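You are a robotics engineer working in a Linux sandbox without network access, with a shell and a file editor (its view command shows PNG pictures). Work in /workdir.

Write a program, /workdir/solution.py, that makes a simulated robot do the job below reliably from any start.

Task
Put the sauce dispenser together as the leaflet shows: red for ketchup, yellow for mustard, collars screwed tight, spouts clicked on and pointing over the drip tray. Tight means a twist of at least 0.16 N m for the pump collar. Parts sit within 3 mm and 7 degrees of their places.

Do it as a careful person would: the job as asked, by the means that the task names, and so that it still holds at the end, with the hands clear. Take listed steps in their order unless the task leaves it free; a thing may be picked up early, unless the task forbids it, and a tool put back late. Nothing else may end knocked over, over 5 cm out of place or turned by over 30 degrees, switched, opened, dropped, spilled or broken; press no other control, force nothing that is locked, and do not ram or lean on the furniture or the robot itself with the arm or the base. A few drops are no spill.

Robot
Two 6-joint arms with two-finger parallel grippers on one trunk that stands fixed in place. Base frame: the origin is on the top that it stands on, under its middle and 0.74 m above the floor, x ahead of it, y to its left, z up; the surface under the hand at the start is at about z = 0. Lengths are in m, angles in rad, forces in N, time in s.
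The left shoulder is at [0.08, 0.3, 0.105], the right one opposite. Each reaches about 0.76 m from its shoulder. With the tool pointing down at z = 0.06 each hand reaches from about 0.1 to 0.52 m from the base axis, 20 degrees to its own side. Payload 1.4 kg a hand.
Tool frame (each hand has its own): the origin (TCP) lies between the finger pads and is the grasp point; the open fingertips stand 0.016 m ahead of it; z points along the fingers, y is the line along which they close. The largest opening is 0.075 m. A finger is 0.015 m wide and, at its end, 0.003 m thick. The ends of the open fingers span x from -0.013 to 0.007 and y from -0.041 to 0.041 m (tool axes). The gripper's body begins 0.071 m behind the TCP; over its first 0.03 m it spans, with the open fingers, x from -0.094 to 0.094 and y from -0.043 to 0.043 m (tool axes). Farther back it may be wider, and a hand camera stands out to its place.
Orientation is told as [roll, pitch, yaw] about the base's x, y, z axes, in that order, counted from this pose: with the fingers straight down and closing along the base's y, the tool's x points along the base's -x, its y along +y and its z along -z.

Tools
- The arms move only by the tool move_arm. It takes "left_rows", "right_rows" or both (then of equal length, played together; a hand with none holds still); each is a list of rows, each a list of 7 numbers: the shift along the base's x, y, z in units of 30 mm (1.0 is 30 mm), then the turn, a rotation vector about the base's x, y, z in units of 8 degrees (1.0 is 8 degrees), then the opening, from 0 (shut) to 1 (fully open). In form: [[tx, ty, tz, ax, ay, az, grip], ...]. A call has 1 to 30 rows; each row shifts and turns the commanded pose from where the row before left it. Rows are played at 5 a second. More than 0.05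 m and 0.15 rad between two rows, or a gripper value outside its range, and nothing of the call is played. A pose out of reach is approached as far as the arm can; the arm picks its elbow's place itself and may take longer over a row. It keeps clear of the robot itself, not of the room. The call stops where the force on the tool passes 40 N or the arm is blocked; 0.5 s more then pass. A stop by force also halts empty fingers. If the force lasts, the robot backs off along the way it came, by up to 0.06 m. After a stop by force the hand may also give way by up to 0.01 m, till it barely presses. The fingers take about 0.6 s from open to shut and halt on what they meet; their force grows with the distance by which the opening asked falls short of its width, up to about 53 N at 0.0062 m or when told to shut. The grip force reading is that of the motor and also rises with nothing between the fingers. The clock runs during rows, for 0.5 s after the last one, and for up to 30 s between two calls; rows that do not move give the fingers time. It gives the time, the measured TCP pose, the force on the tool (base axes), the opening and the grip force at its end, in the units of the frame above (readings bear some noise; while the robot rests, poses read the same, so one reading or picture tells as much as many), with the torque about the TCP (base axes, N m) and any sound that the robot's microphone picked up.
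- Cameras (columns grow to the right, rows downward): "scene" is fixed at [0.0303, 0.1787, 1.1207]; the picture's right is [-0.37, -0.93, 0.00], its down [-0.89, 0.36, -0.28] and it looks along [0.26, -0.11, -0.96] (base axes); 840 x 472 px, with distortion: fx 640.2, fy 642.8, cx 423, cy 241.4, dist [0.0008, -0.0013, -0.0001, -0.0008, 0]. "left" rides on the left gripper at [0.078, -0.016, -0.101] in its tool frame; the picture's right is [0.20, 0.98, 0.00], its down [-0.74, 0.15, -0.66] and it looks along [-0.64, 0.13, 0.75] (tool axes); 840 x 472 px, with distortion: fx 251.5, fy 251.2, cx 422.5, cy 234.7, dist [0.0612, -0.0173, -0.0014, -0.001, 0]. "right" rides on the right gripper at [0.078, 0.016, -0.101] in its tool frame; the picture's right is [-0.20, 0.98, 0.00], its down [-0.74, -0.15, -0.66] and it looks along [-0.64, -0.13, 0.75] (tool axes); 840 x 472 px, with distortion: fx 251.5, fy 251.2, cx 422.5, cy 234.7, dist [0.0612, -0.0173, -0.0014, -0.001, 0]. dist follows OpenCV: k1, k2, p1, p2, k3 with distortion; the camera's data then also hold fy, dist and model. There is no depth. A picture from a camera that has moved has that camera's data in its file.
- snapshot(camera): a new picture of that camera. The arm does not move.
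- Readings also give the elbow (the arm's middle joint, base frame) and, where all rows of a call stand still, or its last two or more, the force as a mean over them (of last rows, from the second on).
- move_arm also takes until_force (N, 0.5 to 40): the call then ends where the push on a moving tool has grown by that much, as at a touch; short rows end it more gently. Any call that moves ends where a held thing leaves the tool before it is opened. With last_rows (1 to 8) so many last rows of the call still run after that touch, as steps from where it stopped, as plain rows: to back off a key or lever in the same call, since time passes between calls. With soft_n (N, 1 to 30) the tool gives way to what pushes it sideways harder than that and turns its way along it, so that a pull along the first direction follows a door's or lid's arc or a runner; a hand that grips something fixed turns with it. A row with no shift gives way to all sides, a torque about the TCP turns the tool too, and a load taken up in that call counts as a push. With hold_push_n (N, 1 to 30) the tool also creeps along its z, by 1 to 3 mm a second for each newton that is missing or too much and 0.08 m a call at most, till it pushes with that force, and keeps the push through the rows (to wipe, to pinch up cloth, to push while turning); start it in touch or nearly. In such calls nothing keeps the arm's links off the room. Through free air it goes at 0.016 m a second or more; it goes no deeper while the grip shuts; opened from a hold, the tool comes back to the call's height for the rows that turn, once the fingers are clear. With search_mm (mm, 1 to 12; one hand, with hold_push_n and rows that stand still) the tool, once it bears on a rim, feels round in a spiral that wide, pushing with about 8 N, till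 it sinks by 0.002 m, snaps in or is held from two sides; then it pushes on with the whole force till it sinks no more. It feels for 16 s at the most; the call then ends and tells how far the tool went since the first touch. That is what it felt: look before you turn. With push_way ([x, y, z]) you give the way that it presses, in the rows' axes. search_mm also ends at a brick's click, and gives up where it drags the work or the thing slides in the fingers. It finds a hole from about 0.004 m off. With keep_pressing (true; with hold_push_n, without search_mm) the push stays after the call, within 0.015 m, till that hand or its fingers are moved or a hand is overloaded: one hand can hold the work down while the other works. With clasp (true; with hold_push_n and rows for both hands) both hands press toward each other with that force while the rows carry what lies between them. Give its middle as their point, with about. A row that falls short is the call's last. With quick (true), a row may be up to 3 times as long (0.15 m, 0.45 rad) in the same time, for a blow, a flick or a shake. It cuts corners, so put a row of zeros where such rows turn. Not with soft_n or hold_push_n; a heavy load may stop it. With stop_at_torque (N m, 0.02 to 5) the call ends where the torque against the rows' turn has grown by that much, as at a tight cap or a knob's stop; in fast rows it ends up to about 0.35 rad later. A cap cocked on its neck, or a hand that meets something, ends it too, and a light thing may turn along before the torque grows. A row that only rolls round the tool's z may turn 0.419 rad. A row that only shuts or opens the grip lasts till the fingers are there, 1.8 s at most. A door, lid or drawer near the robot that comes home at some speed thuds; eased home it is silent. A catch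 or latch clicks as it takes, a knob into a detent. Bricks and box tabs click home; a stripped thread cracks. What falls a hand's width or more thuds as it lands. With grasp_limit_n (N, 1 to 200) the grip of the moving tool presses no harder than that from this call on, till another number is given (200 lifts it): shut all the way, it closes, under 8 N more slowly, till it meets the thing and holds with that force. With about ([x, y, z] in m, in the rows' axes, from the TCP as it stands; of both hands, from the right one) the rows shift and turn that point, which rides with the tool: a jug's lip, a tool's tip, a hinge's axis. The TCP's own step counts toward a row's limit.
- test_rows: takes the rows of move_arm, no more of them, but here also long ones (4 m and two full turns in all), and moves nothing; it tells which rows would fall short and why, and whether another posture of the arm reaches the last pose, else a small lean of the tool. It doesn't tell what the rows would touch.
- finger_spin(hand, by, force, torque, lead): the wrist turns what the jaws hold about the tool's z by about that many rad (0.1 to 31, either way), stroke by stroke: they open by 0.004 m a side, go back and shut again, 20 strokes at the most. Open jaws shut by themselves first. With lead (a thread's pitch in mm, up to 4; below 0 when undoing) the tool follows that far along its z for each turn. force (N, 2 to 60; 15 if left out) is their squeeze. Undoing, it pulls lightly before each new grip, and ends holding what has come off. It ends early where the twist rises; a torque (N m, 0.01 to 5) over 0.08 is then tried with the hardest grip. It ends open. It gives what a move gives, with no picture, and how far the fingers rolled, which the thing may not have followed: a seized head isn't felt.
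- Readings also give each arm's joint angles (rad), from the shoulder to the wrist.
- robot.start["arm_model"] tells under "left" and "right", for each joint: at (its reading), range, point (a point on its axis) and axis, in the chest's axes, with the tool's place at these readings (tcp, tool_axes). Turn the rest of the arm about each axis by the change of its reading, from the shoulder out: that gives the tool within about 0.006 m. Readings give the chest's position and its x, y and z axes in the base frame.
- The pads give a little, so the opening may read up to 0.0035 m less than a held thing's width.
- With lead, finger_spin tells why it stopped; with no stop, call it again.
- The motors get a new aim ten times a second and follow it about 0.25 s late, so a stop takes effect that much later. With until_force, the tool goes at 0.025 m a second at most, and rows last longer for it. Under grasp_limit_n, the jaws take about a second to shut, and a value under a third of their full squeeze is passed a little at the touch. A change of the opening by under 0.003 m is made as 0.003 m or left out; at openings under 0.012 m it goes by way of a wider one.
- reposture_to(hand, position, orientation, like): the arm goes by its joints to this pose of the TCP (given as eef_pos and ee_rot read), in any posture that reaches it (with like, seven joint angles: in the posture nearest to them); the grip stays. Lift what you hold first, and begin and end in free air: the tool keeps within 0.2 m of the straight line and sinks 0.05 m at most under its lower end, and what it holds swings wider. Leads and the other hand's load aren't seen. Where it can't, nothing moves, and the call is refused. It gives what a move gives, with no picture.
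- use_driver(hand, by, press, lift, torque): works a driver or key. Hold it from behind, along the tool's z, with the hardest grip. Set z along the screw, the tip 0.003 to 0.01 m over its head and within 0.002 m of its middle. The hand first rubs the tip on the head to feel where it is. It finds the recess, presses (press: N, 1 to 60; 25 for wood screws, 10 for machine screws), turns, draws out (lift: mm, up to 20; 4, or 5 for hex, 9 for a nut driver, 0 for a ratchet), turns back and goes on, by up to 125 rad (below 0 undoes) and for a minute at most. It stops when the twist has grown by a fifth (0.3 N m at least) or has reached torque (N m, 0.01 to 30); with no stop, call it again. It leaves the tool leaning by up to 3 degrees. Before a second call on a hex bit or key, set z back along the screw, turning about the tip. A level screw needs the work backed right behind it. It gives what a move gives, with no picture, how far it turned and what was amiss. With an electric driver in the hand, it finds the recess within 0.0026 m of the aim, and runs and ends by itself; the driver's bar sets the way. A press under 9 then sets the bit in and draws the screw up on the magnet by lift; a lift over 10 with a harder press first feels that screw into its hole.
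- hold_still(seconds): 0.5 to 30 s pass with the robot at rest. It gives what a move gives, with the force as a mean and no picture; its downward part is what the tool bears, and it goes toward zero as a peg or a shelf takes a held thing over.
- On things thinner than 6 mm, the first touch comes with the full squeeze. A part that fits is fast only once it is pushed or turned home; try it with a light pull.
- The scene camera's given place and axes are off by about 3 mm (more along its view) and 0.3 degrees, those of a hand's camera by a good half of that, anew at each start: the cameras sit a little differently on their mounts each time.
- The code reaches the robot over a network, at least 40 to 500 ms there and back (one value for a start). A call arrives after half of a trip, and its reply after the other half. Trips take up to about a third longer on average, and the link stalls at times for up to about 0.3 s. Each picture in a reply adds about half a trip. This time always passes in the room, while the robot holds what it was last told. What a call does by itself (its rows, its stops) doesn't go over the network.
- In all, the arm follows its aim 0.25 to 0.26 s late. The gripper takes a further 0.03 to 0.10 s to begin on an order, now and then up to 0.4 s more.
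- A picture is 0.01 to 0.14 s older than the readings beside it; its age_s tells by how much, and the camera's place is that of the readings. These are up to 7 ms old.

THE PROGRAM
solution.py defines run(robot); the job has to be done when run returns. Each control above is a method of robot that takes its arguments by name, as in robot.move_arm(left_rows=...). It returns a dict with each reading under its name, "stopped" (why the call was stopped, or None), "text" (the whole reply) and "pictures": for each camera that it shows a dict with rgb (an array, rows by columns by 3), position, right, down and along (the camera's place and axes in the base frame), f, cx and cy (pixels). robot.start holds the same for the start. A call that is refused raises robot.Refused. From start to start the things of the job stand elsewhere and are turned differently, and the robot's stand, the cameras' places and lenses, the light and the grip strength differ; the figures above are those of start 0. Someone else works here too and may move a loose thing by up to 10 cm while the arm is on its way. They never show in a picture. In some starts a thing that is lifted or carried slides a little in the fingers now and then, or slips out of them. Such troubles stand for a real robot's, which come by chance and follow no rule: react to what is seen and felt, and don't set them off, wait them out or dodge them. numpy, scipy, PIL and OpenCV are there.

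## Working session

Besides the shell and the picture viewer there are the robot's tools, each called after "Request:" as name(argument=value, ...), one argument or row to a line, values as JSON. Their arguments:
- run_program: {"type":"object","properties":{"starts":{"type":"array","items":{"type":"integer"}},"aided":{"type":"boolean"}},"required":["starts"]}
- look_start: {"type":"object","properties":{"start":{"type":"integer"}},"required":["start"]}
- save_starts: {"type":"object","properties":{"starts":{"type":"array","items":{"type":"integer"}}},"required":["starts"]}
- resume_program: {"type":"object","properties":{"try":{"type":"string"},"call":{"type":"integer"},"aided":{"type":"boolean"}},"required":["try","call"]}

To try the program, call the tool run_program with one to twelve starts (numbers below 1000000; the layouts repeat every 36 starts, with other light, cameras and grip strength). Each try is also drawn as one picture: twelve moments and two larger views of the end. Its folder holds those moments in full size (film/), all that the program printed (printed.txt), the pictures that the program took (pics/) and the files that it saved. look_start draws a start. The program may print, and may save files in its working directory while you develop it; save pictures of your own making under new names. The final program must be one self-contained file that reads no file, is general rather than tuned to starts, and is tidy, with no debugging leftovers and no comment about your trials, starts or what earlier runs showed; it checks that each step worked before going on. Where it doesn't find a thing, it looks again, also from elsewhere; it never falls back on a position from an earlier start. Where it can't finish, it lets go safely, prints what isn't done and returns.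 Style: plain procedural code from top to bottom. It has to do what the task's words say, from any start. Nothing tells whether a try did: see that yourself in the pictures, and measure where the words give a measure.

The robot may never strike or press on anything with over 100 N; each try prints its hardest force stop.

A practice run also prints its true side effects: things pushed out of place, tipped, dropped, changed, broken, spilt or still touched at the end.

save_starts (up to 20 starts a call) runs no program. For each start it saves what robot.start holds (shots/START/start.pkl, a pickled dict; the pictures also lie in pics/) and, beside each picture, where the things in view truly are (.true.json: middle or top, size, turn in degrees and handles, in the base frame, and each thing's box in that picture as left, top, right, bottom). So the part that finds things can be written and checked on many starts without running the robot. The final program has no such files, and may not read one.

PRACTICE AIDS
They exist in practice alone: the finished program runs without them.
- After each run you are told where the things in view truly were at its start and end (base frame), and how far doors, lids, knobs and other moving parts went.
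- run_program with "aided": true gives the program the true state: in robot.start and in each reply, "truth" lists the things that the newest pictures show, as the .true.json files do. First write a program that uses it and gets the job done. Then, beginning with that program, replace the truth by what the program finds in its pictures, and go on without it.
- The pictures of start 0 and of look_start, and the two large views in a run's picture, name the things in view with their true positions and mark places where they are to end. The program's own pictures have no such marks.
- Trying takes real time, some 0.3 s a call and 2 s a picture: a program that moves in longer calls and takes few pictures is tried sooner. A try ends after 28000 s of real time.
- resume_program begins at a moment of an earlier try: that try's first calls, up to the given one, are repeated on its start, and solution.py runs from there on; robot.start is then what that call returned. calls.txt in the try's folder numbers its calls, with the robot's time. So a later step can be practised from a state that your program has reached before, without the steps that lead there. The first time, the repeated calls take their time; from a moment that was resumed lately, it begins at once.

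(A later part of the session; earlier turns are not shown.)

```bash
cd /workdir && cat src/g_find*
```

```text
# ---------------------------------------------------------------- finding things

WANTED = [("dispenser", None), ("tray", None), ("plunger", "red"), ("plunger", "yellow"), ("spout", "red"), ("spout", "yellow"),
          ("rest", None)] + [(kind, None) for kind in ("collar", "barrel", "ball", "spring") for _ in range(2)]
TONES = {"dispenser": "plain", "tray": "dark", "collar": "dark", "barrel": "light", "rest": "light", "spring": "plain", "ball": "plain"}
HEADINGS = {"dispenser": np.arange(0, 360, 30), "spout": np.arange(0, 360, 8), "tray": np.arange(0, 180, 12), "rest": np.arange(0, 180, 20)}
GRID_STEP, REST_TOP = 4 * MM, 14 * MM
DISPENSER_TOP = HULLS["dispenser"][0][HULLS["dispenser"][0][:, 2] > 89 * MM]
SEARCH_GRID = np.stack(np.meshgrid(np.arange(-0.28, 0.92, GRID_STEP), np.arange(-0.85, 0.85, GRID_STEP), [0], indexing="ij"), -1)[:, :, 0]
IN_REACH = np.minimum(*[norm(SEARCH_GRID - base_of(hand), axis=2) for hand in SIDE]) < 0.85
WORK_AREA = SEARCH_GRID[100:220:4, 90:340:4].reshape(-1, 3)


def ramp(values, low, high):
    return np.clip((values - low) / (high - low), 0, 1)


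def tones(view):
    """For each tone, how much each pixel has it, as against the blue of the table."""
    if view.tones is None:
        red, green, blue = np.moveaxis(np.log(view.image + 6), -1, 0)
        measures = np.array([red - blue, red - green, green - blue, (red + green + blue) / 3])
        pixels = project(view, WORK_AREA)
        bluish = ~view.robot & (measures[0] < np.percentile(measures[0][~view.robot], 2) + 0.17)
        pixels = pixels[at_pixels(bluish, pixels, False) & ~in_the_way(view, WORK_AREA, None)]
        samples = np.array([at_pixels(m, pixels) for m in measures]) if len(pixels) > 30 else measures[:, bluish]
        table = np.median(samples[:, samples[0] <= np.median(samples[0])], axis=1)
        warmth, redness, yellowness, brightness = measures - table[:, None, None]
        red, yellow = ramp(redness, 0.5, 0.8), ramp(yellowness, 0.55, 0.95)
        grey = 1 - np.maximum(red, yellow)
        dark = grey * ramp(-brightness, 0.2, 0.6) * ramp(warmth, 0.05, 0.2)
        other = np.maximum(ramp(warmth, 0.08, 0.28), ramp(-brightness, 0.6, 1.0))
        view.tones = {"red": red * (1 - yellow), "yellow": yellow, "other": other, "plain": grey * other, "dark": dark,
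                      "light": grey * other * ramp(brightness, -0.5, 0.1)}
        view.tones = {name: tone.astype(np.float16) for name, tone in view.tones.items()}
    return view.tones


def silhouettes(view, kind, T):
    """The pixels of the corners of each convex piece of a part."""
    if kind == "ball":
        centre = apply(T, MIDDLE[kind])
        return [project(view, centre + mirrored_horizon(view.T[:3, 3] - centre) * MIDDLE[kind][2])]
    hulls = [points[depth_in(view, points) > 4 * MM] for points in (apply(T, hull) for hull in HULLS[kind])]
    return [project(view, points) for points in hulls if len(points)]


def off_white(view, rest):
    """The pixels of the ball rest's top without its holes, and how much each pixel differs from that top's white."""
    top, holes = np.zeros((2, *view.robot.shape), np.uint8)
    paint(top, project(view, apply(rest.T, CORNERS * [0.049, 0.019, 0] + [0, 0, REST_TOP])))
    for x in (-25 * MM, 25 * MM):
        paint(holes, project(view, apply(rest.T, CIRCLE * 7 * MM + [x, 0, REST_TOP])))
    top, brightness = top > holes, np.log(view.image.mean(2) + 6)
    return top, np.where(top, ramp(np.median(brightness[top]) - brightness, 0.08, 0.3), 1) if top.any() else 1


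def mask_known(views, sought=None):
    """Marks as free the pixels that show neither the robot nor a known thing.

    For a ball, the top of its rest is like the table; for a tray that was lost, the dispenser's ledge is.
    """
    for view in views:
        mask, unlike = view.robot.astype(np.uint8), None
        for thing in sorted(S.things, key=lambda thing: thing.kind != "rest"):
            if thing is not sought and depth_in(view, middle_of(thing)) > 15 * MM - RADIUS[thing.kind]:
                for k, pixels in enumerate(silhouettes(view, thing.kind, thing.T)):
                    if not (k == 1 and thing is S.dispenser and sought and sought.kind == "tray" and sought.may_lie):
                        paint(mask, pixels)
                if thing.kind == "rest" and sought and sought.kind == "ball":
                    top, unlike = off_white(view, thing)
                    mask[top & ~view.robot] = 0
        view.free = cv2.dilate(mask, np.ones((3, 3))) == 0
        view.tone, view.other = (tones(view)[name] for name in ((sought.colour or TONES[sought.kind]) if sought else "other", "other"))
        if unlike is not None:
            view.tone, view.other = np.float16(view.tone * unlike), np.float16(view.other * unlike)


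def likeness(view, thing, T):
    """How well the thing's silhouette at T, in its tone, stands out from the table; and how much of it is in sight."""
    if depth_in(view, apply(T, POINTS[thing.kind])).min() < 15 * MM:
        return 0.0, 0.0
    pieces = silhouettes(view, thing.kind, T)
    pixels = np.vstack(pieces)
    rim = int(np.clip(4 * MM * view.f[0] / norm(T[:3, 3] - view.T[:3, 3]), 2, 6))
    low, high = pixels.min(0).astype(int) - rim - 2, pixels.max(0).astype(int) + rim + 3
    (x0, y0), (x1, y1) = np.maximum(low, 0), np.minimum(high, view.free.shape[::-1])
    if min(x1 - x0, y1 - y0) < 3 or (high - low).max() > 1200:
        return 0.0, 0.0
    mask = np.zeros((high - low)[::-1], np.uint8)
    for piece in pieces:
        paint(mask, piece - low)
    window, inner = np.s_[y0:y1, x0:x1], np.s_[y0 - low[1]:y1 - low[1], x0 - low[0]:x1 - low[0]]
    if thing.kind == "dispenser":  # its sides may mirror the table, so its top counts for more
        paint(mask, project(view, apply(T, DISPENSER_TOP)) - low, 4)
    inside = mask[inner] * view.free[window]
    around = ((cv2.dilate(mask, np.ones((2 * rim + 1,) * 2)) > 0) & (mask == 0))[inner] & view.free[window]
    if min(inside.sum(), around.sum()) < 12:
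        return 0.0, 0.0
    tone, other = np.float32(view.tone[window]), np.float32(view.other[window])
    return np.average(tone, weights=inside) - (0.6 * tone[around] + 0.4 * other[around]).mean(), inside.sum() / mask.sum()


def evidence(views, thing, T):
    """The likeness over all pictures, and how much of the thing they show in all."""
    scores, shares = np.array([likeness(view, thing, T) for view in views]).T
    return scores @ shares / (shares.sum() + 0.25), shares.sum()


def climb(views, thing, T):
    """Shifts and turns the pose on the table till the silhouette fits best."""
    best = evidence(views, thing, T)[0]
    for size in np.array([16, 8, 4, 2, 1]) * MM:
        for _ in range(8 if size < RADIUS[thing.kind] / 2 else 0):
            steps, frame = np.array([-size, size]), shift(*apply(T, MIDDLE[thing.kind])) @ turn("z", heading(T))
            moves = [*shift(x=steps), *shift(y=steps)]
            if thing.kind in HEADINGS or lying(T):
                moves += [*turn("z", steps / RADIUS[thing.kind])]
            trials = frame @ np.array(moves) @ inv(frame) @ T
            merits = [evidence(views, thing, trial)[0] for trial in trials]
            if max(merits) <= best:
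                break
            best, T = max(merits), trials[np.argmax(merits)]
    return T


def from_above(views, layers_of, height):
    """The layers of all pictures, laid on the search grid at that height and averaged; and last, where any picture shows it."""
    sums = 0
    for view in views:
        layers = np.dstack([*layers_of(view), np.ones_like(view.free)])
        pixels = project(view, SEARCH_GRID + [0, 0, height]).astype(np.float32)
        sums = sums + cv2.remap(np.float32(layers * view.free[..., None]), pixels, None, cv2.INTER_LINEAR)
    return np.moveaxis(sums / np.maximum(sums[..., -1:], 1), -1, 0)


def peaks_of(response, size):
    peaks = (response == cv2.dilate(response, np.ones((2 * int(size) + 3,) * 2))) & (response > 0.08) & IN_REACH
    return SEARCH_GRID[peaks][np.argsort(-response[peaks])]


def ruled_out(thing, place):
    """Whether a close look has shown that no such thing is there."""
    return any(kind == thing.kind and norm((place - ghost)[:2]) < 0.025 for kind, ghost in S.ghosts)


def barred_hands(T):
    """The hands that have found no way to a thing at about that pose."""
    return [hand for hand, place in S.barred if norm((T[:3, 3] - place)[:2]) < 0.03]


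def oddness(T):
    """Parts are less likely to lie behind the arms, where a hand couldn't get at them, or propped up."""
    return 0.25 * (T[0, 3] < 0.03) + 0.25 * bool(barred_hands(T)) + 0.12 * (0.3 < abs(T[2, 2]) < 0.9)


def blobs(views, thing):
    """Places on the table where patches of the thing's tone and about its size show."""
    height = 0.09 if thing.kind == "dispenser" else MIDDLE[thing.kind][2]
    tone, other, seen = from_above(views, lambda view: (view.tone, view.tone if thing.colour else view.other), height)
    width = np.ptp(POINTS[thing.kind][:, :2], axis=0).min() / GRID_STEP
    too_wide = cv2.morphologyEx(np.where(seen < 0.9, 1, other), cv2.MORPH_OPEN, np.ones((int(0.75 * width) * 2 + 5,) * 2))
    size = 0.3 * width
    places = peaks_of(cv2.GaussianBlur(tone * (1 - too_wide), (0, 0), size) - 0.7 * cv2.GaussianBlur(other, (0, 0), 2.5 * size), size)
    return [place for place in places if not ruled_out(thing, place)][:10]


def necks(views):
    """Places where a dark hole in a light top shows, at the height of the dispenser's necks."""
    dark, light, seen = from_above(views, lambda view: (tones(view)["dark"], tones(view)["light"]), PARTS["barrel"].entry)
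    filled = cv2.morphologyEx(cv2.blur(light + 0.4 * (1 - seen), (3, 3)), cv2.MORPH_CLOSE, np.ones((13, 13)))
    return peaks_of(cv2.GaussianBlur(dark * filled, (0, 0), 3) - 0.5 * cv2.GaussianBlur(dark, (0, 0), 9), 5)[:4]


def fit_resting(view, thing, expected, lift=0.01, enough=0):
    """Fits a thing that rests on a level top to the picture's edges, drawn toward the expected pose. Gives the share confirmed."""
    doubt = [3.5, 3.5, lift, 0.01, 0.01, 5 if thing.kind in HEADINGS or lying(thing.T) else 0.01]
    frame = shift(*apply(expected, MIDDLE[thing.kind]))
    start, thing.T = difference(thing.T @ inv(expected) @ frame, frame), expected
    motion, match = refit(view, [thing], frame, doubt, start, enough, (5, 3, 2, 2) if view.camera == "scene" else (8, 5, 3, 2, 2))
    thing.T = motion @ expected
    return match


def likely_poses(views, thing):
    """Poses on the table, or for a ball on its rest, in which the thing looks more or less like the pictures; the best first."""
    series = [turn("z", HEADINGS.get(thing.kind, np.zeros(1)) * DEG)]
    for T in TOPPLED.get(thing.kind, []) + PROPPED.get(thing.kind, []) if thing.may_lie else []:
        series.append(turn("z", HEADINGS.get(thing.kind, np.arange(0, 360 if abs(T[2, 2]) < 0.5 else 1, 15)) * DEG) @ T)
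    series = [shift(*place) @ poses for place in blobs(views, thing) for poses in series]
    if thing.kind == "ball":
        series += [rest.T @ shift(np.arange(-48, 49, 6) * MM, y * MM, REST_TOP) for rest in loose("rest") for y in range(-18, 19, 6)]
    if thing.kind == "tray" and thing.may_lie:
        series += [S.dispenser.T @ PLACES["front"] @ shift(z=z * MM)[None] for z in (4, 11)]
    if not thing.may_lie:
        series.append(thing.T[None])
    if thing is S.dispenser:
        series += [shift(*neck) @ spins(10) @ inv(PLACES[place]) for neck in necks(views) for place in LABELS]
    starts = []
    for poses in series:
        merits = np.array([evidence(views, thing, T)[0] for T in poses])
        peaks = (merits >= np.roll(merits, 1)) & (merits >= np.roll(merits, -1)) | (thing is S.dispenser and len(poses) < 20)
        starts += [(merit - oddness(T), T) for merit, T in zip(merits[peaks], poses[peaks]) if merit > 0.1]
    return [T for _, T in sorted(starts, key=lambda start: -start[0])]


def sightings(views, thing):
    """Poses at which the pictures may show the thing, each with its merit."""
    for rank, start in enumerate(likely_poses(views, thing)[:14 if thing is S.dispenser else 10 if thing.may_lie else 5]):
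        thing.T, match = climb(views, thing, start), 0.6
        for view in views:
            if view.camera == "scene":
                find_nozzle(view, thing)
        if thing.kind not in SHINY:
            view = max(views, key=lambda view: detail(view, thing))
            match = fit_resting(view, thing, thing.T)
            if thing is S.dispenser and rank < 5 and match < 0.7:
                match = fit_near(view, thing, thing.T, thing.T, [8, 8, 0.01, 0.01, 0.01, 5], 0.7)
        score = evidence(views, thing, thing.T)[0]
        D.cands.append((thing.kind, thing.colour, score, match, thing.T))  #DEV
        least_score, least_match = {"ball": (0.5, 0), "spring": (0.35, 0), "dispenser": (0.2, 0.55)}.get(thing.kind, (0.27, 0.4))
        apart = all(distance_to(other.kind, apply(inv(other.T), middle_of(thing))) > 3 * MM for other in S.things)
        if score > least_score and match > least_match and (apart or thing is S.dispenser):
            yield score + match - oddness(thing.T), thing.T


def find_nozzle(view, spout):
    """Turns a spout about its cap if the picture has its nozzle clearly elsewhere. Gives the share of the nozzle that shows."""
    if spout.kind != "spout" or abs(spout.T[2, 2]) < 0.5:
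        return 0.0
    mask = view.robot.astype(np.uint8)
    for kind, T in [("spout", spout.T)] + [(t.kind, t.T) for t in S.things if t.kind == "plunger" and t.colour == spout.colour]:
        for pixels in silhouettes(view, kind, T)[:2 if kind == "spout" else None]:
            paint(mask, pixels)
    angles = np.arange(-180, 180) * DEG
    points = apply(spout.T @ turn("z", angles), NOZZLE)
    aside = np.cross(np.gradient(points, axis=1), points - view.T[:3, 3])
    aside *= 8 * MM / norm(aside, axis=2, keepdims=True)
    middle, *sides = (at_pixels(tones(view)[spout.colour], project(view, points + k * aside)) for k in (0, -1, 1))
    in_sight = at_pixels(mask == 0, project(view, points), False) & ~in_the_way(view, points.reshape(-1, 3), spout).reshape(middle.shape)
    shows = (middle - np.maximum(*sides)) * in_sight
    merit = ndimage.gaussian_filter1d((shows - 0.4 * in_sight).mean(1), 1.5)
    only_elsewhere = merit[len(angles) // 2] < 0.05 < merit.max()
    best = np.argmax(merit - 0.03 * abs(angles) + (angles == 0) * (0.08 if only_elsewhere else 0.24))
    D.nozzle = merit[180], merit.max(), angles[merit.argmax()] / DEG  #DEV
    spout.T = spout.T @ turn("z", angles[best])
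    return shows[best].mean()


def detail(view, thing):
    """How well a picture shows the thing: the share in sight, weighed by its size there."""
    return likeness(view, thing, thing.T)[1] ** 2 * view.f[0] / norm(view.T[:3, 3] - thing.T[:3, 3])


def lose(thing, may_lie=True):
    S.things = [other for other in S.things if other is not thing]
    S.missing = [other for other in S.missing if other is not thing] + [thing]
    thing.state, thing.may_lie, thing.sought = "loose", may_lie, False


def loose(kind=None):
    return [thing for thing in S.things if thing.state == "loose" and kind in (None, thing.kind)]


def on_dispenser(thing):
    place = apply(inv(S.dispenser.T), middle_of(thing))
    return thing is not S.dispenser and (abs(place[:2]) < POINTS["dispenser"].max(0)[:2]).all()


def forget_moved(views):
    """Forgets loose things that the pictures contradict."""
    for thing in loose():
        mask_known(views, thing)
        score, seen = evidence(views, thing, thing.T)
        if seen > 0.6 and score < 0.1 and lowest(thing) < 3.5 * MM and not on_dispenser(thing):
            log("  lost", thing.kind, thing.colour, round(score, 2), round(seen, 2), thing.T[:2, 3])  #DEV
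            lose(thing)


def look_for(views, thing, least_merit=0):
    """Puts a missing thing on the map if the pictures show it."""
    mask_known(views, thing)
    before, found = thing.T, [sighting for sighting in sightings(views, thing) if sighting[0] > least_merit]
    thing.T = max(found, key=lambda sighting: sighting[0])[1] if found else before
    if found:
        S.missing = [other for other in S.missing if other is not thing]
        S.things.append(thing)
        clear_room(thing)
        D.found(thing, found)  #DEV


def largest_first(things):
    return sorted(things, key=lambda thing: WANTED.index((thing.kind, thing.colour)))


def update_map(views, least_merit=0):
    """Looks in the pictures for all that has moved or is missing."""
    forget_moved(views)
    for thing in largest_first(S.missing):
        look_for(views, thing, least_merit)
    for thing in [thing for thing in S.things if thing.state == "fitted"]:
        before, thing.T = thing.T, S.dispenser.T @ thing.seat
        if thing.kind == "tray" and displacement(thing, before) > 20 * MM:  # a jolt may have thrown it out
            lose(thing)


def map_room(views):
    """Maps what else stands on the table: all that no picture sees the table through."""
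    hidden, seen = VOXELS[..., 0] > 0.08, np.zeros(MAP_SIZE, bool)
    mask_known(views)
    for view in views:
        table = cv2.erode((view.other < 0.4).astype(np.uint8), np.ones((3, 3)))
        shows = at_pixels(view.free * (1 + table), project(view, VOXELS[hidden]))
        seen[hidden] |= shows == 1
        hidden[hidden] = shows < 2
    set_room(ndimage.binary_opening(np.logical_and.accumulate(hidden & seen, axis=2), np.ones((3, 3, 3))))


def set_room(filled):
    S.room = ndimage.distance_transform_edt(~filled) * CELL if filled.any() else np.ones(MAP_SIZE)


def clear_room(thing):
    """Takes a thing that has now been found off the map of unknown things."""
    filled = S.room == 0
    own = distance_to(thing.kind, apply(inv(thing.T), VOXELS[filled])) < 25 * MM
    if own.any():
        filled[filled] = ~own
        set_room(ndimage.binary_opening(filled, np.ones((3, 3, 3))))
```

```bash
cd /workdir && sed -n 1,420p src/j_handle.py
```

```text
# ---------------------------------------------------------------- picking up and setting down

class Setback(Exception):
    """Something didn't go as planned; the step is taken up again."""


def need(condition, trouble):
    if not condition:
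        raise Setback(trouble)


def attempt(action, *arguments):
    """True if the action gets done."""
    try:
        action(*arguments)
        return True
    except (Setback, S.robot.Refused, np.linalg.LinAlgError) as trouble:
        print("Setback:", trouble)
        log("SETBACK", trouble)  #DEV
        return False


def go_to(hand, tool):
    """Travels to a tool pose. What pictures told of the arm's error doesn't hold there."""
    S.slack[hand] = np.eye(4)
    take_readings(S.reply)
    arrived = travel(hand, joints_for(hand, tool))
    if S.held[hand]:
        need(holding(hand), f"the {S.held[hand].kind} slipped out of the fingers")
    need(arrived, "no free way for the arm")


def ready_fingers(hand, opening, force=200):
    """Sets the opening for the next job; the hand first leaves if something is in the fingers' way."""
    gaps = [clearance(hand, S.q[hand][None], between)[0] for between in np.linspace(S.opening[hand], opening, 6)]
    if min(gaps) < min(gaps[0] - MM, 4 * MM):
        need(park(hand), "no free way for the arm")
    set_grip(hand, opening, force)


def add_slack(view, correction):
    """Corrects where the picture's camera, and with it the hand, is believed to be."""
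    hand = view.camera
    S.slack[hand], view.T = correction @ S.slack[hand], correction @ view.T
    if S.held[hand]:
        S.held[hand].T = correction @ S.held[hand].T


def look_alikes(thing):
    """Other poses that the thing may truly have, if it was seen from afar after a fall."""
    if thing.kind == "spout" and thing.may_lie:
        present, *others = sorted([np.eye(4), *TOPPLED["spout"]], key=lambda rest: -rest[2, :3] @ thing.T[2, :3])
        return [thing.T @ inv(present) @ rest for rest in others]
    middle = shift(*middle_of(thing))
    return [middle @ turn("z", np.pi) @ inv(middle) @ thing.T] if lying(thing.T) and thing.kind != "spring" else []


def see_loose(hand, thing, within, lift=1.5):
    """Finds the thing in the hand's picture; it has to be within that distance of its supposed place.

    lift: by how many mm the hand's height over the table is in doubt.
    """
    view = take_bearings(hand, "front") if on_dispenser(thing) else look(hand)
    supposed = thing.T
    find_nozzle(view, thing)
    before, floor = thing.T, lowest(thing)
    if on_dispenser(thing) and thing.kind != "ball":
        score = match = fit_near(view, thing, before, before, [3, 3, 3, 3, 3, 2 if thing.kind in HEADINGS else 0.01])
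    else:
        mask_known([view], thing)
        if likeness(view, thing, before)[1] < 0.25:  # too little of it is in sight to tell
            return need(displacement(thing, supposed) < within, f"the {thing.kind} has been moved")
        fits = []
        for start, handicap in [(before, 0)] + [(other, 0.1) for other in look_alikes(thing)]:
            thing.T = climb([view], thing, start)
            expected = start if displacement(thing, start) < 12 * MM else thing.T
            fits.append((fit_resting(view, thing, expected, lift) - handicap, thing.T))
            if thing.kind not in SHINY:  # what lies behind it may have misled the climb
                thing.T = start
                fits.append((fit_resting(view, thing, start, lift, 0.55) - handicap, thing.T))
        D.fits = [(round(m, 2), difference(T, before)[:2] / MM) for m, T in fits]  #DEV
        match, thing.T = max(fits, key=lambda fit: fit[0])
        score = evidence([view], thing, thing.T)[0]
        level = shift(z=floor - lowest(thing))
        add_slack(view, level)
        thing.T = level @ thing.T
    log("  loose", thing.kind, round(score, 2), round(match, 2), difference(thing.T, before)[:3] / MM, "err", terr(thing))  #DEV
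    mark("loose", view)  #DEV
    if score + match < 0.45 or match < 0.3 and thing.kind not in SHINY:
        S.ghosts.append((thing.kind, before[:3, 3]))
        lose(thing)
        raise Setback(f"the {thing.kind} is no longer where it was")
    if displacement(thing, supposed) > within:
        if thing.kind == "tray" or match < 0.6 and thing.kind not in SHINY:  # it takes a view of the whole to be sure
            lose(thing)
        raise Setback(f"the {thing.kind} has been moved")


def holding(hand):
    return S.opening[hand] > max(PARTS[S.held[hand].kind].width - 5 * MM, 0.8 * MM)


def fit_held(view):
    """The pose near the believed one that lays the held part best over the picture, and how well it does."""
    thing, tool = S.held[view.camera], tool_now(view.camera)
    along = np.cross(tool[:3, 1], thing.T[:3, 2])
    grip = pose(tool[:3, 3], np.array([along, tool[:3, 1], np.cross(along, tool[:3, 1])]).T / [norm(along), 1, norm(along)])
    believed, fits = thing.T, []
    for drop in (0,) if thing.kind == "tray" else (0, 3, 6, 10):
        thing.T = shift(z=-drop * MM) @ believed
        motion, match = refit(view, [thing], grip, PARTS[thing.kind].slop, np.zeros(6), 0 if drop or thing.kind in SHINY else 0.5)
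        fits.append((motion @ thing.T, match - bool(drop) * (0.15 if thing.kind in SHINY else 0.04)))
    if thing.kind not in ("tray", *SHINY) and max(match for _, match in fits) < 0.6:  # it may have turned between the pads
        for angle in np.array([-21, -14, -7, 7, 14, 21]) * DEG:
            thing.T = grip @ turn("y", angle) @ inv(grip) @ believed
            motion, match = refine(view, [thing], grip, np.multiply(PARTS[thing.kind].slop, 1.5), reaches=(9, 6, 4, 2, 2))
            fits.append((motion @ thing.T, match - 0.08))
    thing.T = believed
    return max(fits, key=lambda fit: fit[1])


def check_held(view, just_lifted=False):
    """Measures how the part sits in the fingers. Later on, it counts as slid only if that fits the picture clearly better."""
    thing, tool = S.held[view.camera], tool_now(view.camera)
    need(holding(view.camera), f"the {thing.kind} slipped out of the fingers")
    edges = edge_terms(view, thing, tool[:3, 3], 2)
    if not edges or edges.spacing.sum() < (20 if thing.kind in SHINY else 45):  # the other arm, behind it, masks its edges
        return
    find_nozzle(view, thing)
    thing.in_hand, before = inv(tool) @ thing.T, refine(view, [thing], tool, [0.3] * 6, reaches=(2, 2))[1]
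    for gain in (-1 if just_lifted else 0.1, 0.04, 0.04):
        T, match = fit_held(view)
        D.held = f"held {before:.2f} {match:.2f} {difference(T @ inv(thing.in_hand), tool) / [MM, MM, MM, DEG, DEG, DEG]}" if gain != 0.04 else D.held  #DEV
        if match < before + gain:
            break
        log("    slid?", round(before, 2), round(match, 2), difference(T, thing.T) / [MM, MM, MM, DEG, DEG, DEG]) if gain > 0 else mark("held", view)  #DEV
        thing.T, thing.in_hand, before = T, inv(tool) @ T, match
    need(before > 0.3, f"the {thing.kind} doesn't sit in the fingers as it should")


def touch_table(hand):
    """Feels for the table with the fingertips, and corrects the hand's believed height by it."""
    tips = np.vstack([(FINGER_HULLS[0][:4] + [0, S.opening[hand] / 2, 0]) * [1, side, 1] for side in (-1, 1)])

    def height():
        return apply(tool_now(hand), tips)[:, 2].min()

    D.sunk = []  #DEV
    if not sink(hand, lambda: height() < -10 * MM) and height() < 10 * MM:
        log("  touched", D.sunk, round(height() / MM, 1), "slack", round(S.slack[hand][2, 3] / MM, 1))  #DEV
        S.slack[hand] = shift(z=-height()) @ S.slack[hand]


def squeezed(hand, thing, hold):
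    """The thing's pose in the tool's frame once the pads have centred it and laid it flat."""
    in_hand = inv(tool_now(hand)) @ thing.T
    grip = shift(*(in_hand @ hold)[:3, 3])
    twist = np.cross((in_hand @ hold)[:3, 1], [0, 1, 0]) * (thing.kind != "ball")
    twist -= in_hand[:3, 2] * (twist @ in_hand[:3, 2]) * (thing.kind != "tray")
    return nudged(grip, np.r_[0, -grip[1, 3], 0, twist]) @ inv(grip) @ in_hand


def lift_clear(hand):
    """Lifts what the hand holds off the table, or out of its place in the dispenser."""
    thing = S.held[hand]
    rise = approach_height(thing.kind) - thing.T[2, 3] if lowest(thing) > 20 * MM else 0
    return glide(hand, shift(z=max(rise, LIFT)) @ tool_now(hand))


def close_in(hand, goal):
    """Brings the open hand to the goal or, if something such as the table holds it up, to just over the goal."""
    for rise in np.array([0, 2.5, 5]) * MM:
        miss = settle(hand, shift(z=rise) @ goal)
        log("  miss", difference(goal, tool_now(hand))[:3] / MM)  #DEV
        if miss < 4 * MM:
            return True
        glide(hand, shift(z=16 * MM) @ goal)
    return False


def bar(hand, thing):
    """Notes that the hand found no way to the thing. If that has happened before, the thing is sought afresh."""
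    if barred_hands(thing.T):
        lose(thing, thing.may_lie)
    S.barred.append((hand, thing.T[:3, 3]))


def pick(plan):
    """Takes the thing and lifts it. Its frame is then the one that it is to have at the plan's goal."""
    hand, thing, how = plan.hand, plan.thing, PARTS[plan.thing.kind]
    hold, S.plan = inv(thing.T) @ plan.take, plan
    log("PICK", thing.kind, hand, round(plan.cost, 2), "tilt", round(np.arccos(-plan.take[2, 2]) / DEG), round(np.arccos(-plan.put[2, 2]) / DEG), "at", thing.T[:2, 3], "to", plan.goal[:3, 3], "lying" * int(lying(thing.T)))  #DEV
    make_way(hand, plan.take, plan.put)
    ready_fingers(hand, opening_at(hand, thing, plan.take))
    away = inv(plan.take) @ stand_off(hand, plan.take, thing)
    if not attempt(go_to, hand, plan.take @ away):
        bar(hand, thing)
        raise Setback(f"the hand can't get to the {thing.kind}")
    see_loose(hand, thing, 20 * MM)
    settle(hand, thing.T @ hold @ away, 4 * MM)
    need(glide(hand, thing.T @ hold @ shift(*away[:3, 3] / 15), 7 * MM), f"the hand can't get to the {thing.kind}")
    feel = thing.kind in SHINY and (thing.T @ hold)[2, 3] < 24 * MM and lowest(thing) < 3.5 * MM
    if feel:
        touch_table(hand)
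    see_loose(hand, thing, 12 * MM, 0.01 if feel else 1.5)
    higher = 1.5 * MM * (thing.kind == "ball" and not feel)  # to keep the fingertips off what it lies on
    need(close_in(hand, shift(z=higher) @ thing.T @ hold), f"the hand can't get to the {thing.kind}")
    set_grip(hand, 0, how.force)
    need(thing.kind != "ball" or S.opening[hand] > how.width - 1.9 * MM, "the fingers don't have the ball by its middle")
    thing.in_hand, thing.state, S.held[hand] = squeezed(hand, thing, hold), "held", thing
    by_wide_end = thing.kind == "collar" and hold[2, 2] > 0.3
    need(holding(hand) and S.opening[hand] < how.width + (14 if by_wide_end else 4) * MM, f"the fingers missed the {thing.kind}")
    lift_clear(hand)
    need(holding(hand), f"the {thing.kind} slipped out of the fingers")
    if thing.kind != "ball":
        check_held(look(hand), just_lifted=True)
    log("  lifted", round(S.opening[hand] / MM, 1), D.held, "err", terr(thing))  #DEV
    thing.in_hand = thing.in_hand @ hold @ inv(plan.put) @ plan.goal
    take_readings(S.reply)


def sink(hand, done):
    """Lets the hand down by the shoulder alone, a little at a time. True once done(), False if it meets something."""
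    resync(hand)
    command, lever, stalls = S.q[hand] + DROOP, -jacobian(hand, np.zeros(3))[2, 1], 0
    for _ in range(14):
        if done() or stalls >= (2 if S.reply[hand + "_force"][2] > 2 else 4):
            break
        before = tool_now(hand)[2, 3]
        command[1] = S.q[hand][1] + DROOP[1] + FRICTION[1] + 0.011 + 0.008 * stalls
        moved = send(hand, [command] * 2) and before - tool_now(hand)[2, 3] > lever * (0.003 + 0.003 * stalls)
        stalls = 0 if moved else stalls + 1 if S.synced[hand] else 4
        D.sunk.append(round(float(tool_now(hand)[2, 3] / MM), 1))  #DEV
    reached = done()
    relax(hand)
    return reached


def back_off(hand):
    return glide(hand, stand_off(hand, tool_now(hand))) or glide(hand, shift(z=BACK_OFF) @ tool_now(hand))


def let_go(hand):
    thing = S.held[hand]
    opening = opening_at(hand, thing, tool_now(hand))
    set_grip(hand, opening)
    thing.state, S.held[hand] = "loose", None
    if S.opening[hand] < opening - 5 * MM:  # the fingertips are caught in a hole
        log("  caught", S.opening[hand], opening)  #DEV
        set_grip(hand, max(S.opening[hand] - 5 * MM, PARTS[thing.kind].width + 2 * MM))
        glide(hand, shift(z=15 * MM) @ tool_now(hand))
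    back_off(hand)


def set_down(hand, spot):
    thing = S.held[hand]
    go_to(hand, shift(z=LIFT) @ spot @ inv(thing.in_hand))
    if thing.kind != "ball":
        check_held(look(hand))
    over = shift(z=10 * MM) @ spot @ inv(thing.in_hand)
    glide(hand, over, 6 * MM)
    settle(hand, over, 2 * MM)
    D.sunk = []  #DEV
    sink(hand, lambda: lowest(thing) < -8 * MM)
    log("  set down", D.sunk, thing.T[:3, 3])  #DEV
    let_go(hand)
    thing.T = nudged(spot, difference(thing.T, spot) * [1, 1, 0, 0, 0, 1])


def put_aside(hand):
    """Sets what the hand holds down on the table, as it is held, to be found afresh."""
    thing = S.held[hand]
    lift_clear(hand)
    ways = [(*ways_to_hold(hand, thing, spot, LIFT, inv(thing.in_hand)[None]), spot) for spot in free_spots(thing)]
    for cost, tool, spot in sorted(ways, key=lambda way: way[0][0])[:8]:
        if np.isfinite(cost[0]) and find_path(hand, joints_for(hand, shift(z=LIFT) @ tool[0])) is not None:
            thing.in_hand = inv(tool[0]) @ spot
            break
    else:
        spot = shift(z=-lowest(thing)) @ thing.T
        need(room_around(thing, spot) > 5 * MM, f"no room to set the {thing.kind} down")
    set_down(hand, spot)
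    if thing.kind not in SHINY:
        lose(thing)


def drag(thing):
    """Presses the shut fingertips on the top of a thing that no hand can grasp, and draws it to a better place."""
    cost, hand, hold, pull = plan_drag(thing)
    need(np.isfinite(cost), f"no hand can reach the {thing.kind}")
    log("DRAG", thing.kind, hand, round(cost, 1), pull, "tilt", round(np.arccos(-hold[2, 2]) / DEG), brief(truth_of(thing)))  #DEV
    make_way(hand, top_of(thing) @ hold)
    ready_fingers(hand, 0, 12)
    go_to(hand, shift(z=LIFT) @ top_of(thing) @ hold)
    see_loose(hand, thing, 20 * MM)
    top = top_of(thing)
    settle(hand, shift(z=8 * MM) @ top @ hold, 2 * MM)
    D.sunk = []  #DEV
    need(not sink(hand, lambda: (tool_now(hand) @ inv(hold))[2, 3] < top[2, 3] - 12 * MM), f"the fingers missed the {thing.kind}")
    log("  on top", D.sunk, difference(tool_now(hand) @ inv(hold), top)[:3] / MM)  #DEV
    path = line_to(hand, shift(*pull) @ tool_now(hand), 5 * MM)
    need(path is not None, f"no hand can reach the {thing.kind}")
    send(hand, leading(hand, path) + push_command(hand, FINGERTIP, 3))
    glide(hand, shift(z=LIFT) @ tool_now(hand))
    log("  dragged", S.reply[hand + "_force"], brief(look(hand) and truth_of(thing)))  #DEV
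    thing.T = shift(*pull) @ thing.T


# ---------------------------------------------------------------- fitting a part

def seat_of(kind, place):
    return PLACES[place] @ shift(z=PARTS[kind].seat)


def over_place(place, height):
    """The pose of the part that is being fitted, with its foot at that height."""
    return S.dispenser.T @ PLACES[place] @ shift(z=height) @ S.plan.aside


def fitted(kind, place):
    return next((t for t in S.things if t.state == "fitted" and t.kind == kind and t.place == place), None)


def past_held(view):
    """The picture without the pixels at and near what its hand holds."""
    thing, mask = S.held[view.camera], view.robot.astype(np.uint8)
    for pixels in silhouettes(view, thing.kind, thing.T) if thing else []:
        paint(mask, pixels)
    return SimpleNamespace(**{**vars(view), "robot": cv2.dilate(mask, np.ones((5, 5))) > 0})


def take_bearings(hand, place, but=None):
    """Looks, and corrects the hand's believed pose by the dispenser in the picture."""
    view = look(hand)
    frame = S.dispenser.T @ PLACES[place] @ shift(z=0.1 * (place != "front"))
    undo = inv(S.slack[hand])
    add_slack(view, undo)
    marks = [S.dispenser] + [t for t in S.things if t.state == "fitted" and t.kind in ("barrel", "collar") and t is not but]
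    motion, match = refit(past_held(view), marks, frame, [4, 4, 3, 0.5, 0.5, 0.7], difference(undo @ frame, frame))
    add_slack(view, inv(motion))
    D.bear = f"bear {match:.2f} {difference(motion @ frame, frame) / [MM, MM, MM, DEG, DEG, DEG]}"  #DEV
    if match < 0.45:
        mark("nobearing", view)  #DEV
        log(D.bear)  #DEV
        S.slack[hand] = np.eye(4)
        lose(S.dispenser)
        raise Setback("the dispenser is no longer where it was")
    return view


def find_rod(view, place):
    """Measures how the plunger leans in its barrel."""
    plunger, upright = fitted("plunger", place), S.dispenser.T @ seat_of("plunger", place)
    plunger.T = upright
    fit_near(view, plunger, upright, upright, [0.6, 0.6, 0.3, 1.5, 1.5, 0.01], 0.4)
    plunger.seat = inv(S.dispenser.T) @ plunger.T
    log("  rod", (apply(plunger.T, np.array([0, 0, 0.08])) - apply(upright, np.array([0, 0, 0.08])))[:2] / MM, truth_of(plunger) and truth_of(plunger)["tilt"])  #DEV


def mouth_of(kind, place):
    """The pose in which a part just meets its place: over the barrel's bore, or over the top of the rod."""
    mouth = over_place(place, PARTS[kind].entry)
    if kind in ("collar", "spout"):
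        mouth[:2, 3] = apply(fitted("plunger", place).T, POINTS["plunger"].max(0) * [0, 0, 1])[:2]
    return mouth


def sinking_slope(hand):
    """The way that the held part's foot takes when the shoulder alone moves, for each unit of height."""
    arc = jacobian(hand, S.held[hand].in_hand[:3, 3])[:3, 1]
    return arc / arc[2]


def line_up(hand, place, goal, capture):
    """Brings the held part to a little over the goal, from where the shoulder alone will take it there."""
    thing = S.held[hand]
    tilt, spin = {"tray": (0.03, 0.06), "spout": (0.015, 0.03)}.get(thing.kind, (0.015, 0.003))
    within = np.clip(0.35 * capture, 0.45 * MM, 1 * MM)

    def state():
        slope, weights = sinking_slope(hand), np.diag([1, 1, 0.2, tilt, tilt, spin])
        weights[:2, 2] = -slope[:2]
        over = shift(*slope * 4.5 * MM) @ goal
        error = weights @ difference(over, thing.T)
        return over, weights, max(norm(error[:2]) / within, norm(error[2:]) / (0.9 * MM))

    trims = 0  #DEV
    for looks in range(8):
        view = take_bearings(hand, place)
        if thing.kind not in SHINY:
            check_held(view)
        if state()[2] < 1 + 0.1 * looks:
            break
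        S.synced[hand] &= looks % 3 != 2
        for _ in range(4):
            over, weights, miss = state()
            if miss < 0.9:
                break
            trims += 1  #DEV
            if norm(over[:3, 3] - thing.T[:3, 3]) > 8 * MM:
                glide(hand, over @ inv(thing.in_hand))
            else:
                trim(hand, over @ inv(thing.in_hand), thing.in_hand[:3, 3], weights)
    mark("hover", view)  #DEV
    log("  lined", looks, trims, round(state()[2], 1), D.bear, D.held, "rel", rel_err(thing))  #DEV
    need(holding(hand), f"the {thing.kind} slipped out of the fingers")
    need(state()[2] < 3, f"the {thing.kind} can't be lined up")


def search(hand, width):
    """Feels round in a spiral till the held part sinks into its hole."""
    take_readings(S.robot.move_arm(**{hand + "_rows": [[0.0] * 6 + [S.grip[hand]]] * 5}, hold_push_n=5, search_mm=width, push_way=[0, 0, -1]))
    S.command, S.synced = dict(S.q), dict.fromkeys(SIDE, False)


def come_down(hand, place, goal, capture):
    """Takes the held part straight over the goal and lines it up there."""
    thing = S.held[hand]
```

```bash
cd /workdir && cat src/a_head.py src/b_shapes.py
```

```text
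"""Assembles the sauce dispenser in the leaflet's order.

Poses are 4x4 matrices in a frame whose z = 0 is the table top. The scene camera maps
the table, the hand cameras calibrate the arms on that map, and every part is then
picked, lined up over its place by sight, fitted and checked.
"""
from itertools import chain, combinations, islice, product
from types import SimpleNamespace

import cv2
import numpy as np
from scipy import ndimage
from scipy.linalg import block_diag
from scipy.spatial.transform import Rotation

MM, DEG = 0.001, np.pi / 180
SIDE, OTHER = {"left": 1.0, "right": -1.0}, {"left": "right", "right": "left"}
S = SimpleNamespace()  # all that the program knows about the robot and the table


# ---------------------------------------------------------------- geometry

def shift(x=0.0, y=0.0, z=0.0):
    T = np.tile(np.eye(4), np.broadcast(x, y, z).shape + (1, 1))
    T[..., 0, 3], T[..., 1, 3], T[..., 2, 3] = x, y, z
    return T


def turn(axis, angle):
    i, j = {"x": (1, 2), "y": (2, 0), "z": (0, 1)}[axis]
    T = np.tile(np.eye(4), np.shape(angle) + (1, 1))
    T[..., i, i] = T[..., j, j] = np.cos(angle)
    T[..., j, i], T[..., i, j] = np.sin(angle), -np.sin(angle)
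    return T


def pose(place, axes):
    T = shift(*place)
    T[:3, :3] = axes
    return T


def apply(T, points):
    return points @ np.swapaxes(T[..., :3, :3], -1, -2) + (T[..., None, :3, 3] if T.ndim > 2 else T[:3, 3])


def nudged(T, step):
    """T shifted by step[:3] and turned about its own origin by step[3:], in the outer axes."""
    return pose(T[:3, 3] + step[:3], cv2.Rodrigues(np.array(step[3:], float))[0] @ T[:3, :3])


def difference(T, origin):
    """The step that nudges origin to T."""
    return np.r_[T[:3, 3] - origin[:3, 3], Rotation.from_matrix(T[:3, :3] @ origin[:3, :3].T).as_rotvec()]


def axes_along(direction):
    z = direction / norm(direction)
    x = np.cross([0, 1, 0] if abs(z[1]) < 0.9 else [1, 0, 0], z)
    x /= norm(x)
    return np.array([x, np.cross(z, x), z]).T


def heading(T):
    return np.arctan2(T[1, 0], T[0, 0])


def leaning(T):
    return np.arccos(np.clip(T[2, 2], -1, 1))


inv, norm = np.linalg.inv, np.linalg.norm
DOWN = turn("y", np.pi)


# ---------------------------------------------------------------- the parts' shapes (mm)

def solid(form, T, size):
    return SimpleNamespace(form=form, T=T, back=inv(T), size=np.array(size, float) * MM)


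def cylinder(radius, z0, z1, x=0, y=0, top=None):
    return solid("cylinder", shift(x * MM, y * MM, z0 * MM), [radius, top or radius, z1 - z0])


def tube(radius, a, b):
    along = np.subtract(b, a)
    return solid("cylinder", pose(np.multiply(a, MM), axes_along(along)), [radius, radius, norm(along)])


def box(low, high):
    return solid("box", shift(*np.add(low, high) / 2 * MM), np.subtract(high, low) / 2)


def ring(radius, z, x=0, y=0):
    return solid("ring", shift(x * MM, y * MM, z * MM), [radius])


def rim(x, y, z):
    return solid("rim", shift(z=z * MM), [x, y, 0])


SHAPES = {
    "dispenser": [box([-115, -18.4, 0], [115, 81.6, 90]), box([-99.7, -81.5, 0], [99.7, -18.4, 10.3])]
    + [s for x in (-60, 60) for s in (cylinder(24, 90, 104, x, 31.6), ring(18.4, 104, x, 31.6))],
    "tray": [box([-93.6, -23.6, 2.5], [93.6, 23.6, 22]), rim(92, 22, 22)],
    "barrel": [cylinder(18, 2.3, 75), cylinder(23, 75, 79), cylinder(18, 79, 97), ring(13.9, 97),
               cylinder(15.8, 0, 2.3, top=18)],
    "ball": [solid("sphere", shift(z=9.5 * MM), [9.5])],
    "spring": [cylinder(12.7, 0.3, 39.7)],
    "plunger": [cylinder(10.8, 0, 2.3, top=13), cylinder(13, 2.3, 16), cylinder(6.8, 16, 78), cylinder(6.8, 78, 80, top=5)],
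    "collar": [cylinder(29, 0, 18.7), cylinder(29, 18.7, 23, top=23.7), cylinder(23.7, 23, 40), ring(7.4, 40), ring(24.7, 0)],
    "spout": [cylinder(17, 0, 26), cylinder(17, 26, 30, top=14), tube(4.2, [0, 0, 19.5], [0, -73, 19.5]),
              tube(4.2, [0, -73, 19.5], [0, -81, 9.3]), ring(7.2, 0)],
    "rest": [box([-50, -20, 0], [50, 20, 14])],
}
NOZZLE = np.r_[np.linspace([0, -22, 19.5], [0, -70, 19.5], 13), np.linspace([0, -74, 18], [0, -79, 12], 3)] * MM  # its middle line
LABELS = {"red": box([-105, -18.7, 50], [-15, -18.4, 75]), "yellow": box([15, -18.7, 50], [105, -18.4, 75])}
SHAPES["dispenser"] += LABELS.values()
PLACES = {"front": shift(0, -51.7 * MM), "red": shift(-60 * MM, 31.6 * MM), "yellow": shift(60 * MM, 31.6 * MM)}

ANGLES = (np.arange(48) + 0.5) * 2 * np.pi / 48
CIRCLE = np.c_[np.cos(ANGLES), np.sin(ANGLES), 0 * ANGLES]
CORNERS = np.array([[x, y, z] for x in (-1, 1) for y in (-1, 1) for z in (-1, 1)], float)
BOX_EDGES = [(a, b) for a in CORNERS for b in CORNERS if (b >= a).all() and (b - a).sum() == 2]
RIM_EDGES = [(a, b) for a, b in BOX_EDGES if b[2] < 0]


def corners(s):
    """Points whose convex hull is the solid."""
    if s.form == "box":
        return apply(s.T, np.vstack([np.linspace(a, b, 9) for a, b in BOX_EDGES]) * s.size)
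    if s.form == "sphere":
        return apply(s.T, np.vstack([CIRCLE[::3] * np.cos(a) + [0, 0, np.sin(a)] for a in np.arange(-3, 4) / 2]) * s.size)
    return apply(s.T, np.vstack([CIRCLE[::2] * s.size[0], CIRCLE[::2] * s.size[1] + [0, 0, s.size[2]]]))


SOLIDS = {kind: [s for s in shape if s.form not in ("ring", "rim")] for kind, shape in SHAPES.items()}  # the others are mere edges
HULLS = {kind: [corners(s) for s in solids] for kind, solids in SOLIDS.items()}
POINTS = {kind: np.vstack(hulls) for kind, hulls in HULLS.items()}
MIDDLE = {kind: (points.min(0) + points.max(0)) / 2 for kind, points in POINTS.items()}
RADIUS = {kind: norm(points - MIDDLE[kind], axis=1).max() for kind, points in POINTS.items()}


def toppled(kind, angle, dip=0):
    """The pose in which a part rests on the table once it has tipped over by the angle, and rolled by dip."""
    T = turn("x", dip * DEG) @ turn("y", angle * DEG) @ shift(z=-MIDDLE[kind][2])
    return shift(z=-apply(T, POINTS[kind])[:, 2].min()) @ T


TOPPLED = {kind: [toppled(kind, *angles) for angles in ways] for kind, ways in {
    "barrel": [[86.1]], "plunger": [[95.7]], "spring": [[90]], "collar": [[103], [180]], "spout": [[90, 9], [-90, 9], [180]]}.items()}
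PROPPED = {kind: [toppled(kind, angle) for angle in (60, 114)] for kind in ("barrel", "plunger")}  # with one end on something else


def distance_to(kind, points):
    """Signed distance of points (in the part's frame) from the part."""
    nearest = np.full(points.shape[:-1], np.inf)
    for s in SOLIDS[kind]:
        p = apply(s.back, points)
        if s.form == "box":
            d = abs(p) - s.size
        elif s.form == "sphere":
            d = norm(p, axis=-1, keepdims=True) - s.size
        else:
            d = np.stack([norm(p[..., :2], axis=-1) - s.size[:2].max(), abs(p[..., 2] - s.size[2] / 2) - s.size[2] / 2], -1)
        nearest = np.minimum(nearest, norm(np.maximum(d, 0), axis=-1) + np.minimum(d.max(-1), 0))
    return nearest


def hides(kind, points, eye):
    """Which points the part hides from the eye (all in the part's frame)."""
    hidden = np.zeros(len(points), bool)
    for s in SOLIDS[kind]:
        p = apply(s.back, points)
        ray = apply(s.back, eye) - p + 1e-12
        enter, leave = np.zeros(len(p)), np.ones(len(p))
        slabs = []
        if s.form == "box":
            slabs = [(k, 2e-5 - s.size[k], s.size[k] - 2e-5) for k in range(3)]
        else:
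            n = 3 if s.form == "sphere" else 2
            a, b = (ray[:, :n] ** 2).sum(1), (p[:, :n] * ray[:, :n]).sum(1)
            root = np.sqrt(np.maximum(b * b - a * ((p[:, :n] ** 2).sum(1) - (s.size[:2].min() - 2e-4) ** 2), 0))
            enter, leave = np.maximum(enter, (-b - root) / a), np.minimum(leave, (root - b) / a)
            if n == 2:
                slabs = [(2, 2e-5, s.size[2] - 2e-5)]
        for k, low, high in slabs:
            t0, t1 = (low - p[:, k]) / ray[:, k], (high - p[:, k]) / ray[:, k]
            enter, leave = np.maximum(enter, np.minimum(t0, t1)), np.minimum(leave, np.maximum(t0, t1))
        hidden |= leave > enter + 1e-6
    return hidden


def mirrored_horizon(eye):
    """On a mirror ball of radius 1: the border of the part that doesn't show the table."""
    normals = eye / norm(eye) + CIRCLE
    return normals / norm(normals, axis=1, keepdims=True)


def outline(kind, eye):
    """The part's edges and silhouette as seen from the eye: points, and steps to their neighbours."""
    points, steps = [], []
    for s in SHAPES[kind]:
        e = apply(s.back, eye)
        rings, lines = [], []
        if s.form == "ring":
            rings = [CIRCLE * s.size]
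        elif s.form == "sphere":
            rings = [mirrored_horizon(e) * s.size]
        elif s.form in ("box", "rim"):
            lines = np.array(BOX_EDGES if s.form == "box" else RIM_EDGES) * s.size
        else:
            rings = [CIRCLE * s.size[0], CIRCLE * s.size[1] + [0, 0, s.size[2]]]
            for side in (-1, 1):
                a = np.arctan2(e[1], e[0]) + side * np.arccos(min(1, s.size[0] / (norm(e[:2]) + 1e-9)))
                out = np.array([np.cos(a), np.sin(a), 0])
                lines.append((out * s.size[0], out * s.size[1] + [0, 0, s.size[2]]))
        for r in rings:
            points.append(apply(s.T, r))
            steps.append((np.roll(r, -1, 0) - np.roll(r, 1, 0)) / 2 @ s.T[:3, :3].T)
        for a, b in lines:
            n = min(int(norm(b - a) / (2.5 * MM)), 40)
            if n:
                points.append(apply(s.T, a + (b - a) * (np.arange(n)[:, None] + 0.5) / n))
                steps.append(np.tile(s.T[:3, :3] @ (b - a) / n, (n, 1)))
    return np.vstack(points), np.vstack(steps)


def new_thing(kind, colour):
    """state is loose, held or fitted; a fitted part has a place, and a seat in the dispenser's frame."""
    return SimpleNamespace(kind=kind, colour=colour, T=np.eye(4), state="loose", place=None, may_lie=False, sought=False)


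def middle_of(thing):
    return apply(thing.T, MIDDLE[thing.kind])


def lowest(thing):
    return apply(thing.T, POINTS[thing.kind])[:, 2].min()


def displacement(thing, before):
    """How far any point of the thing is from where an earlier pose has it."""
    return norm(apply(thing.T, POINTS[thing.kind]) - apply(before, POINTS[thing.kind]), axis=1).max()


def lying(T):
    return leaning(T) > 45 * DEG
```

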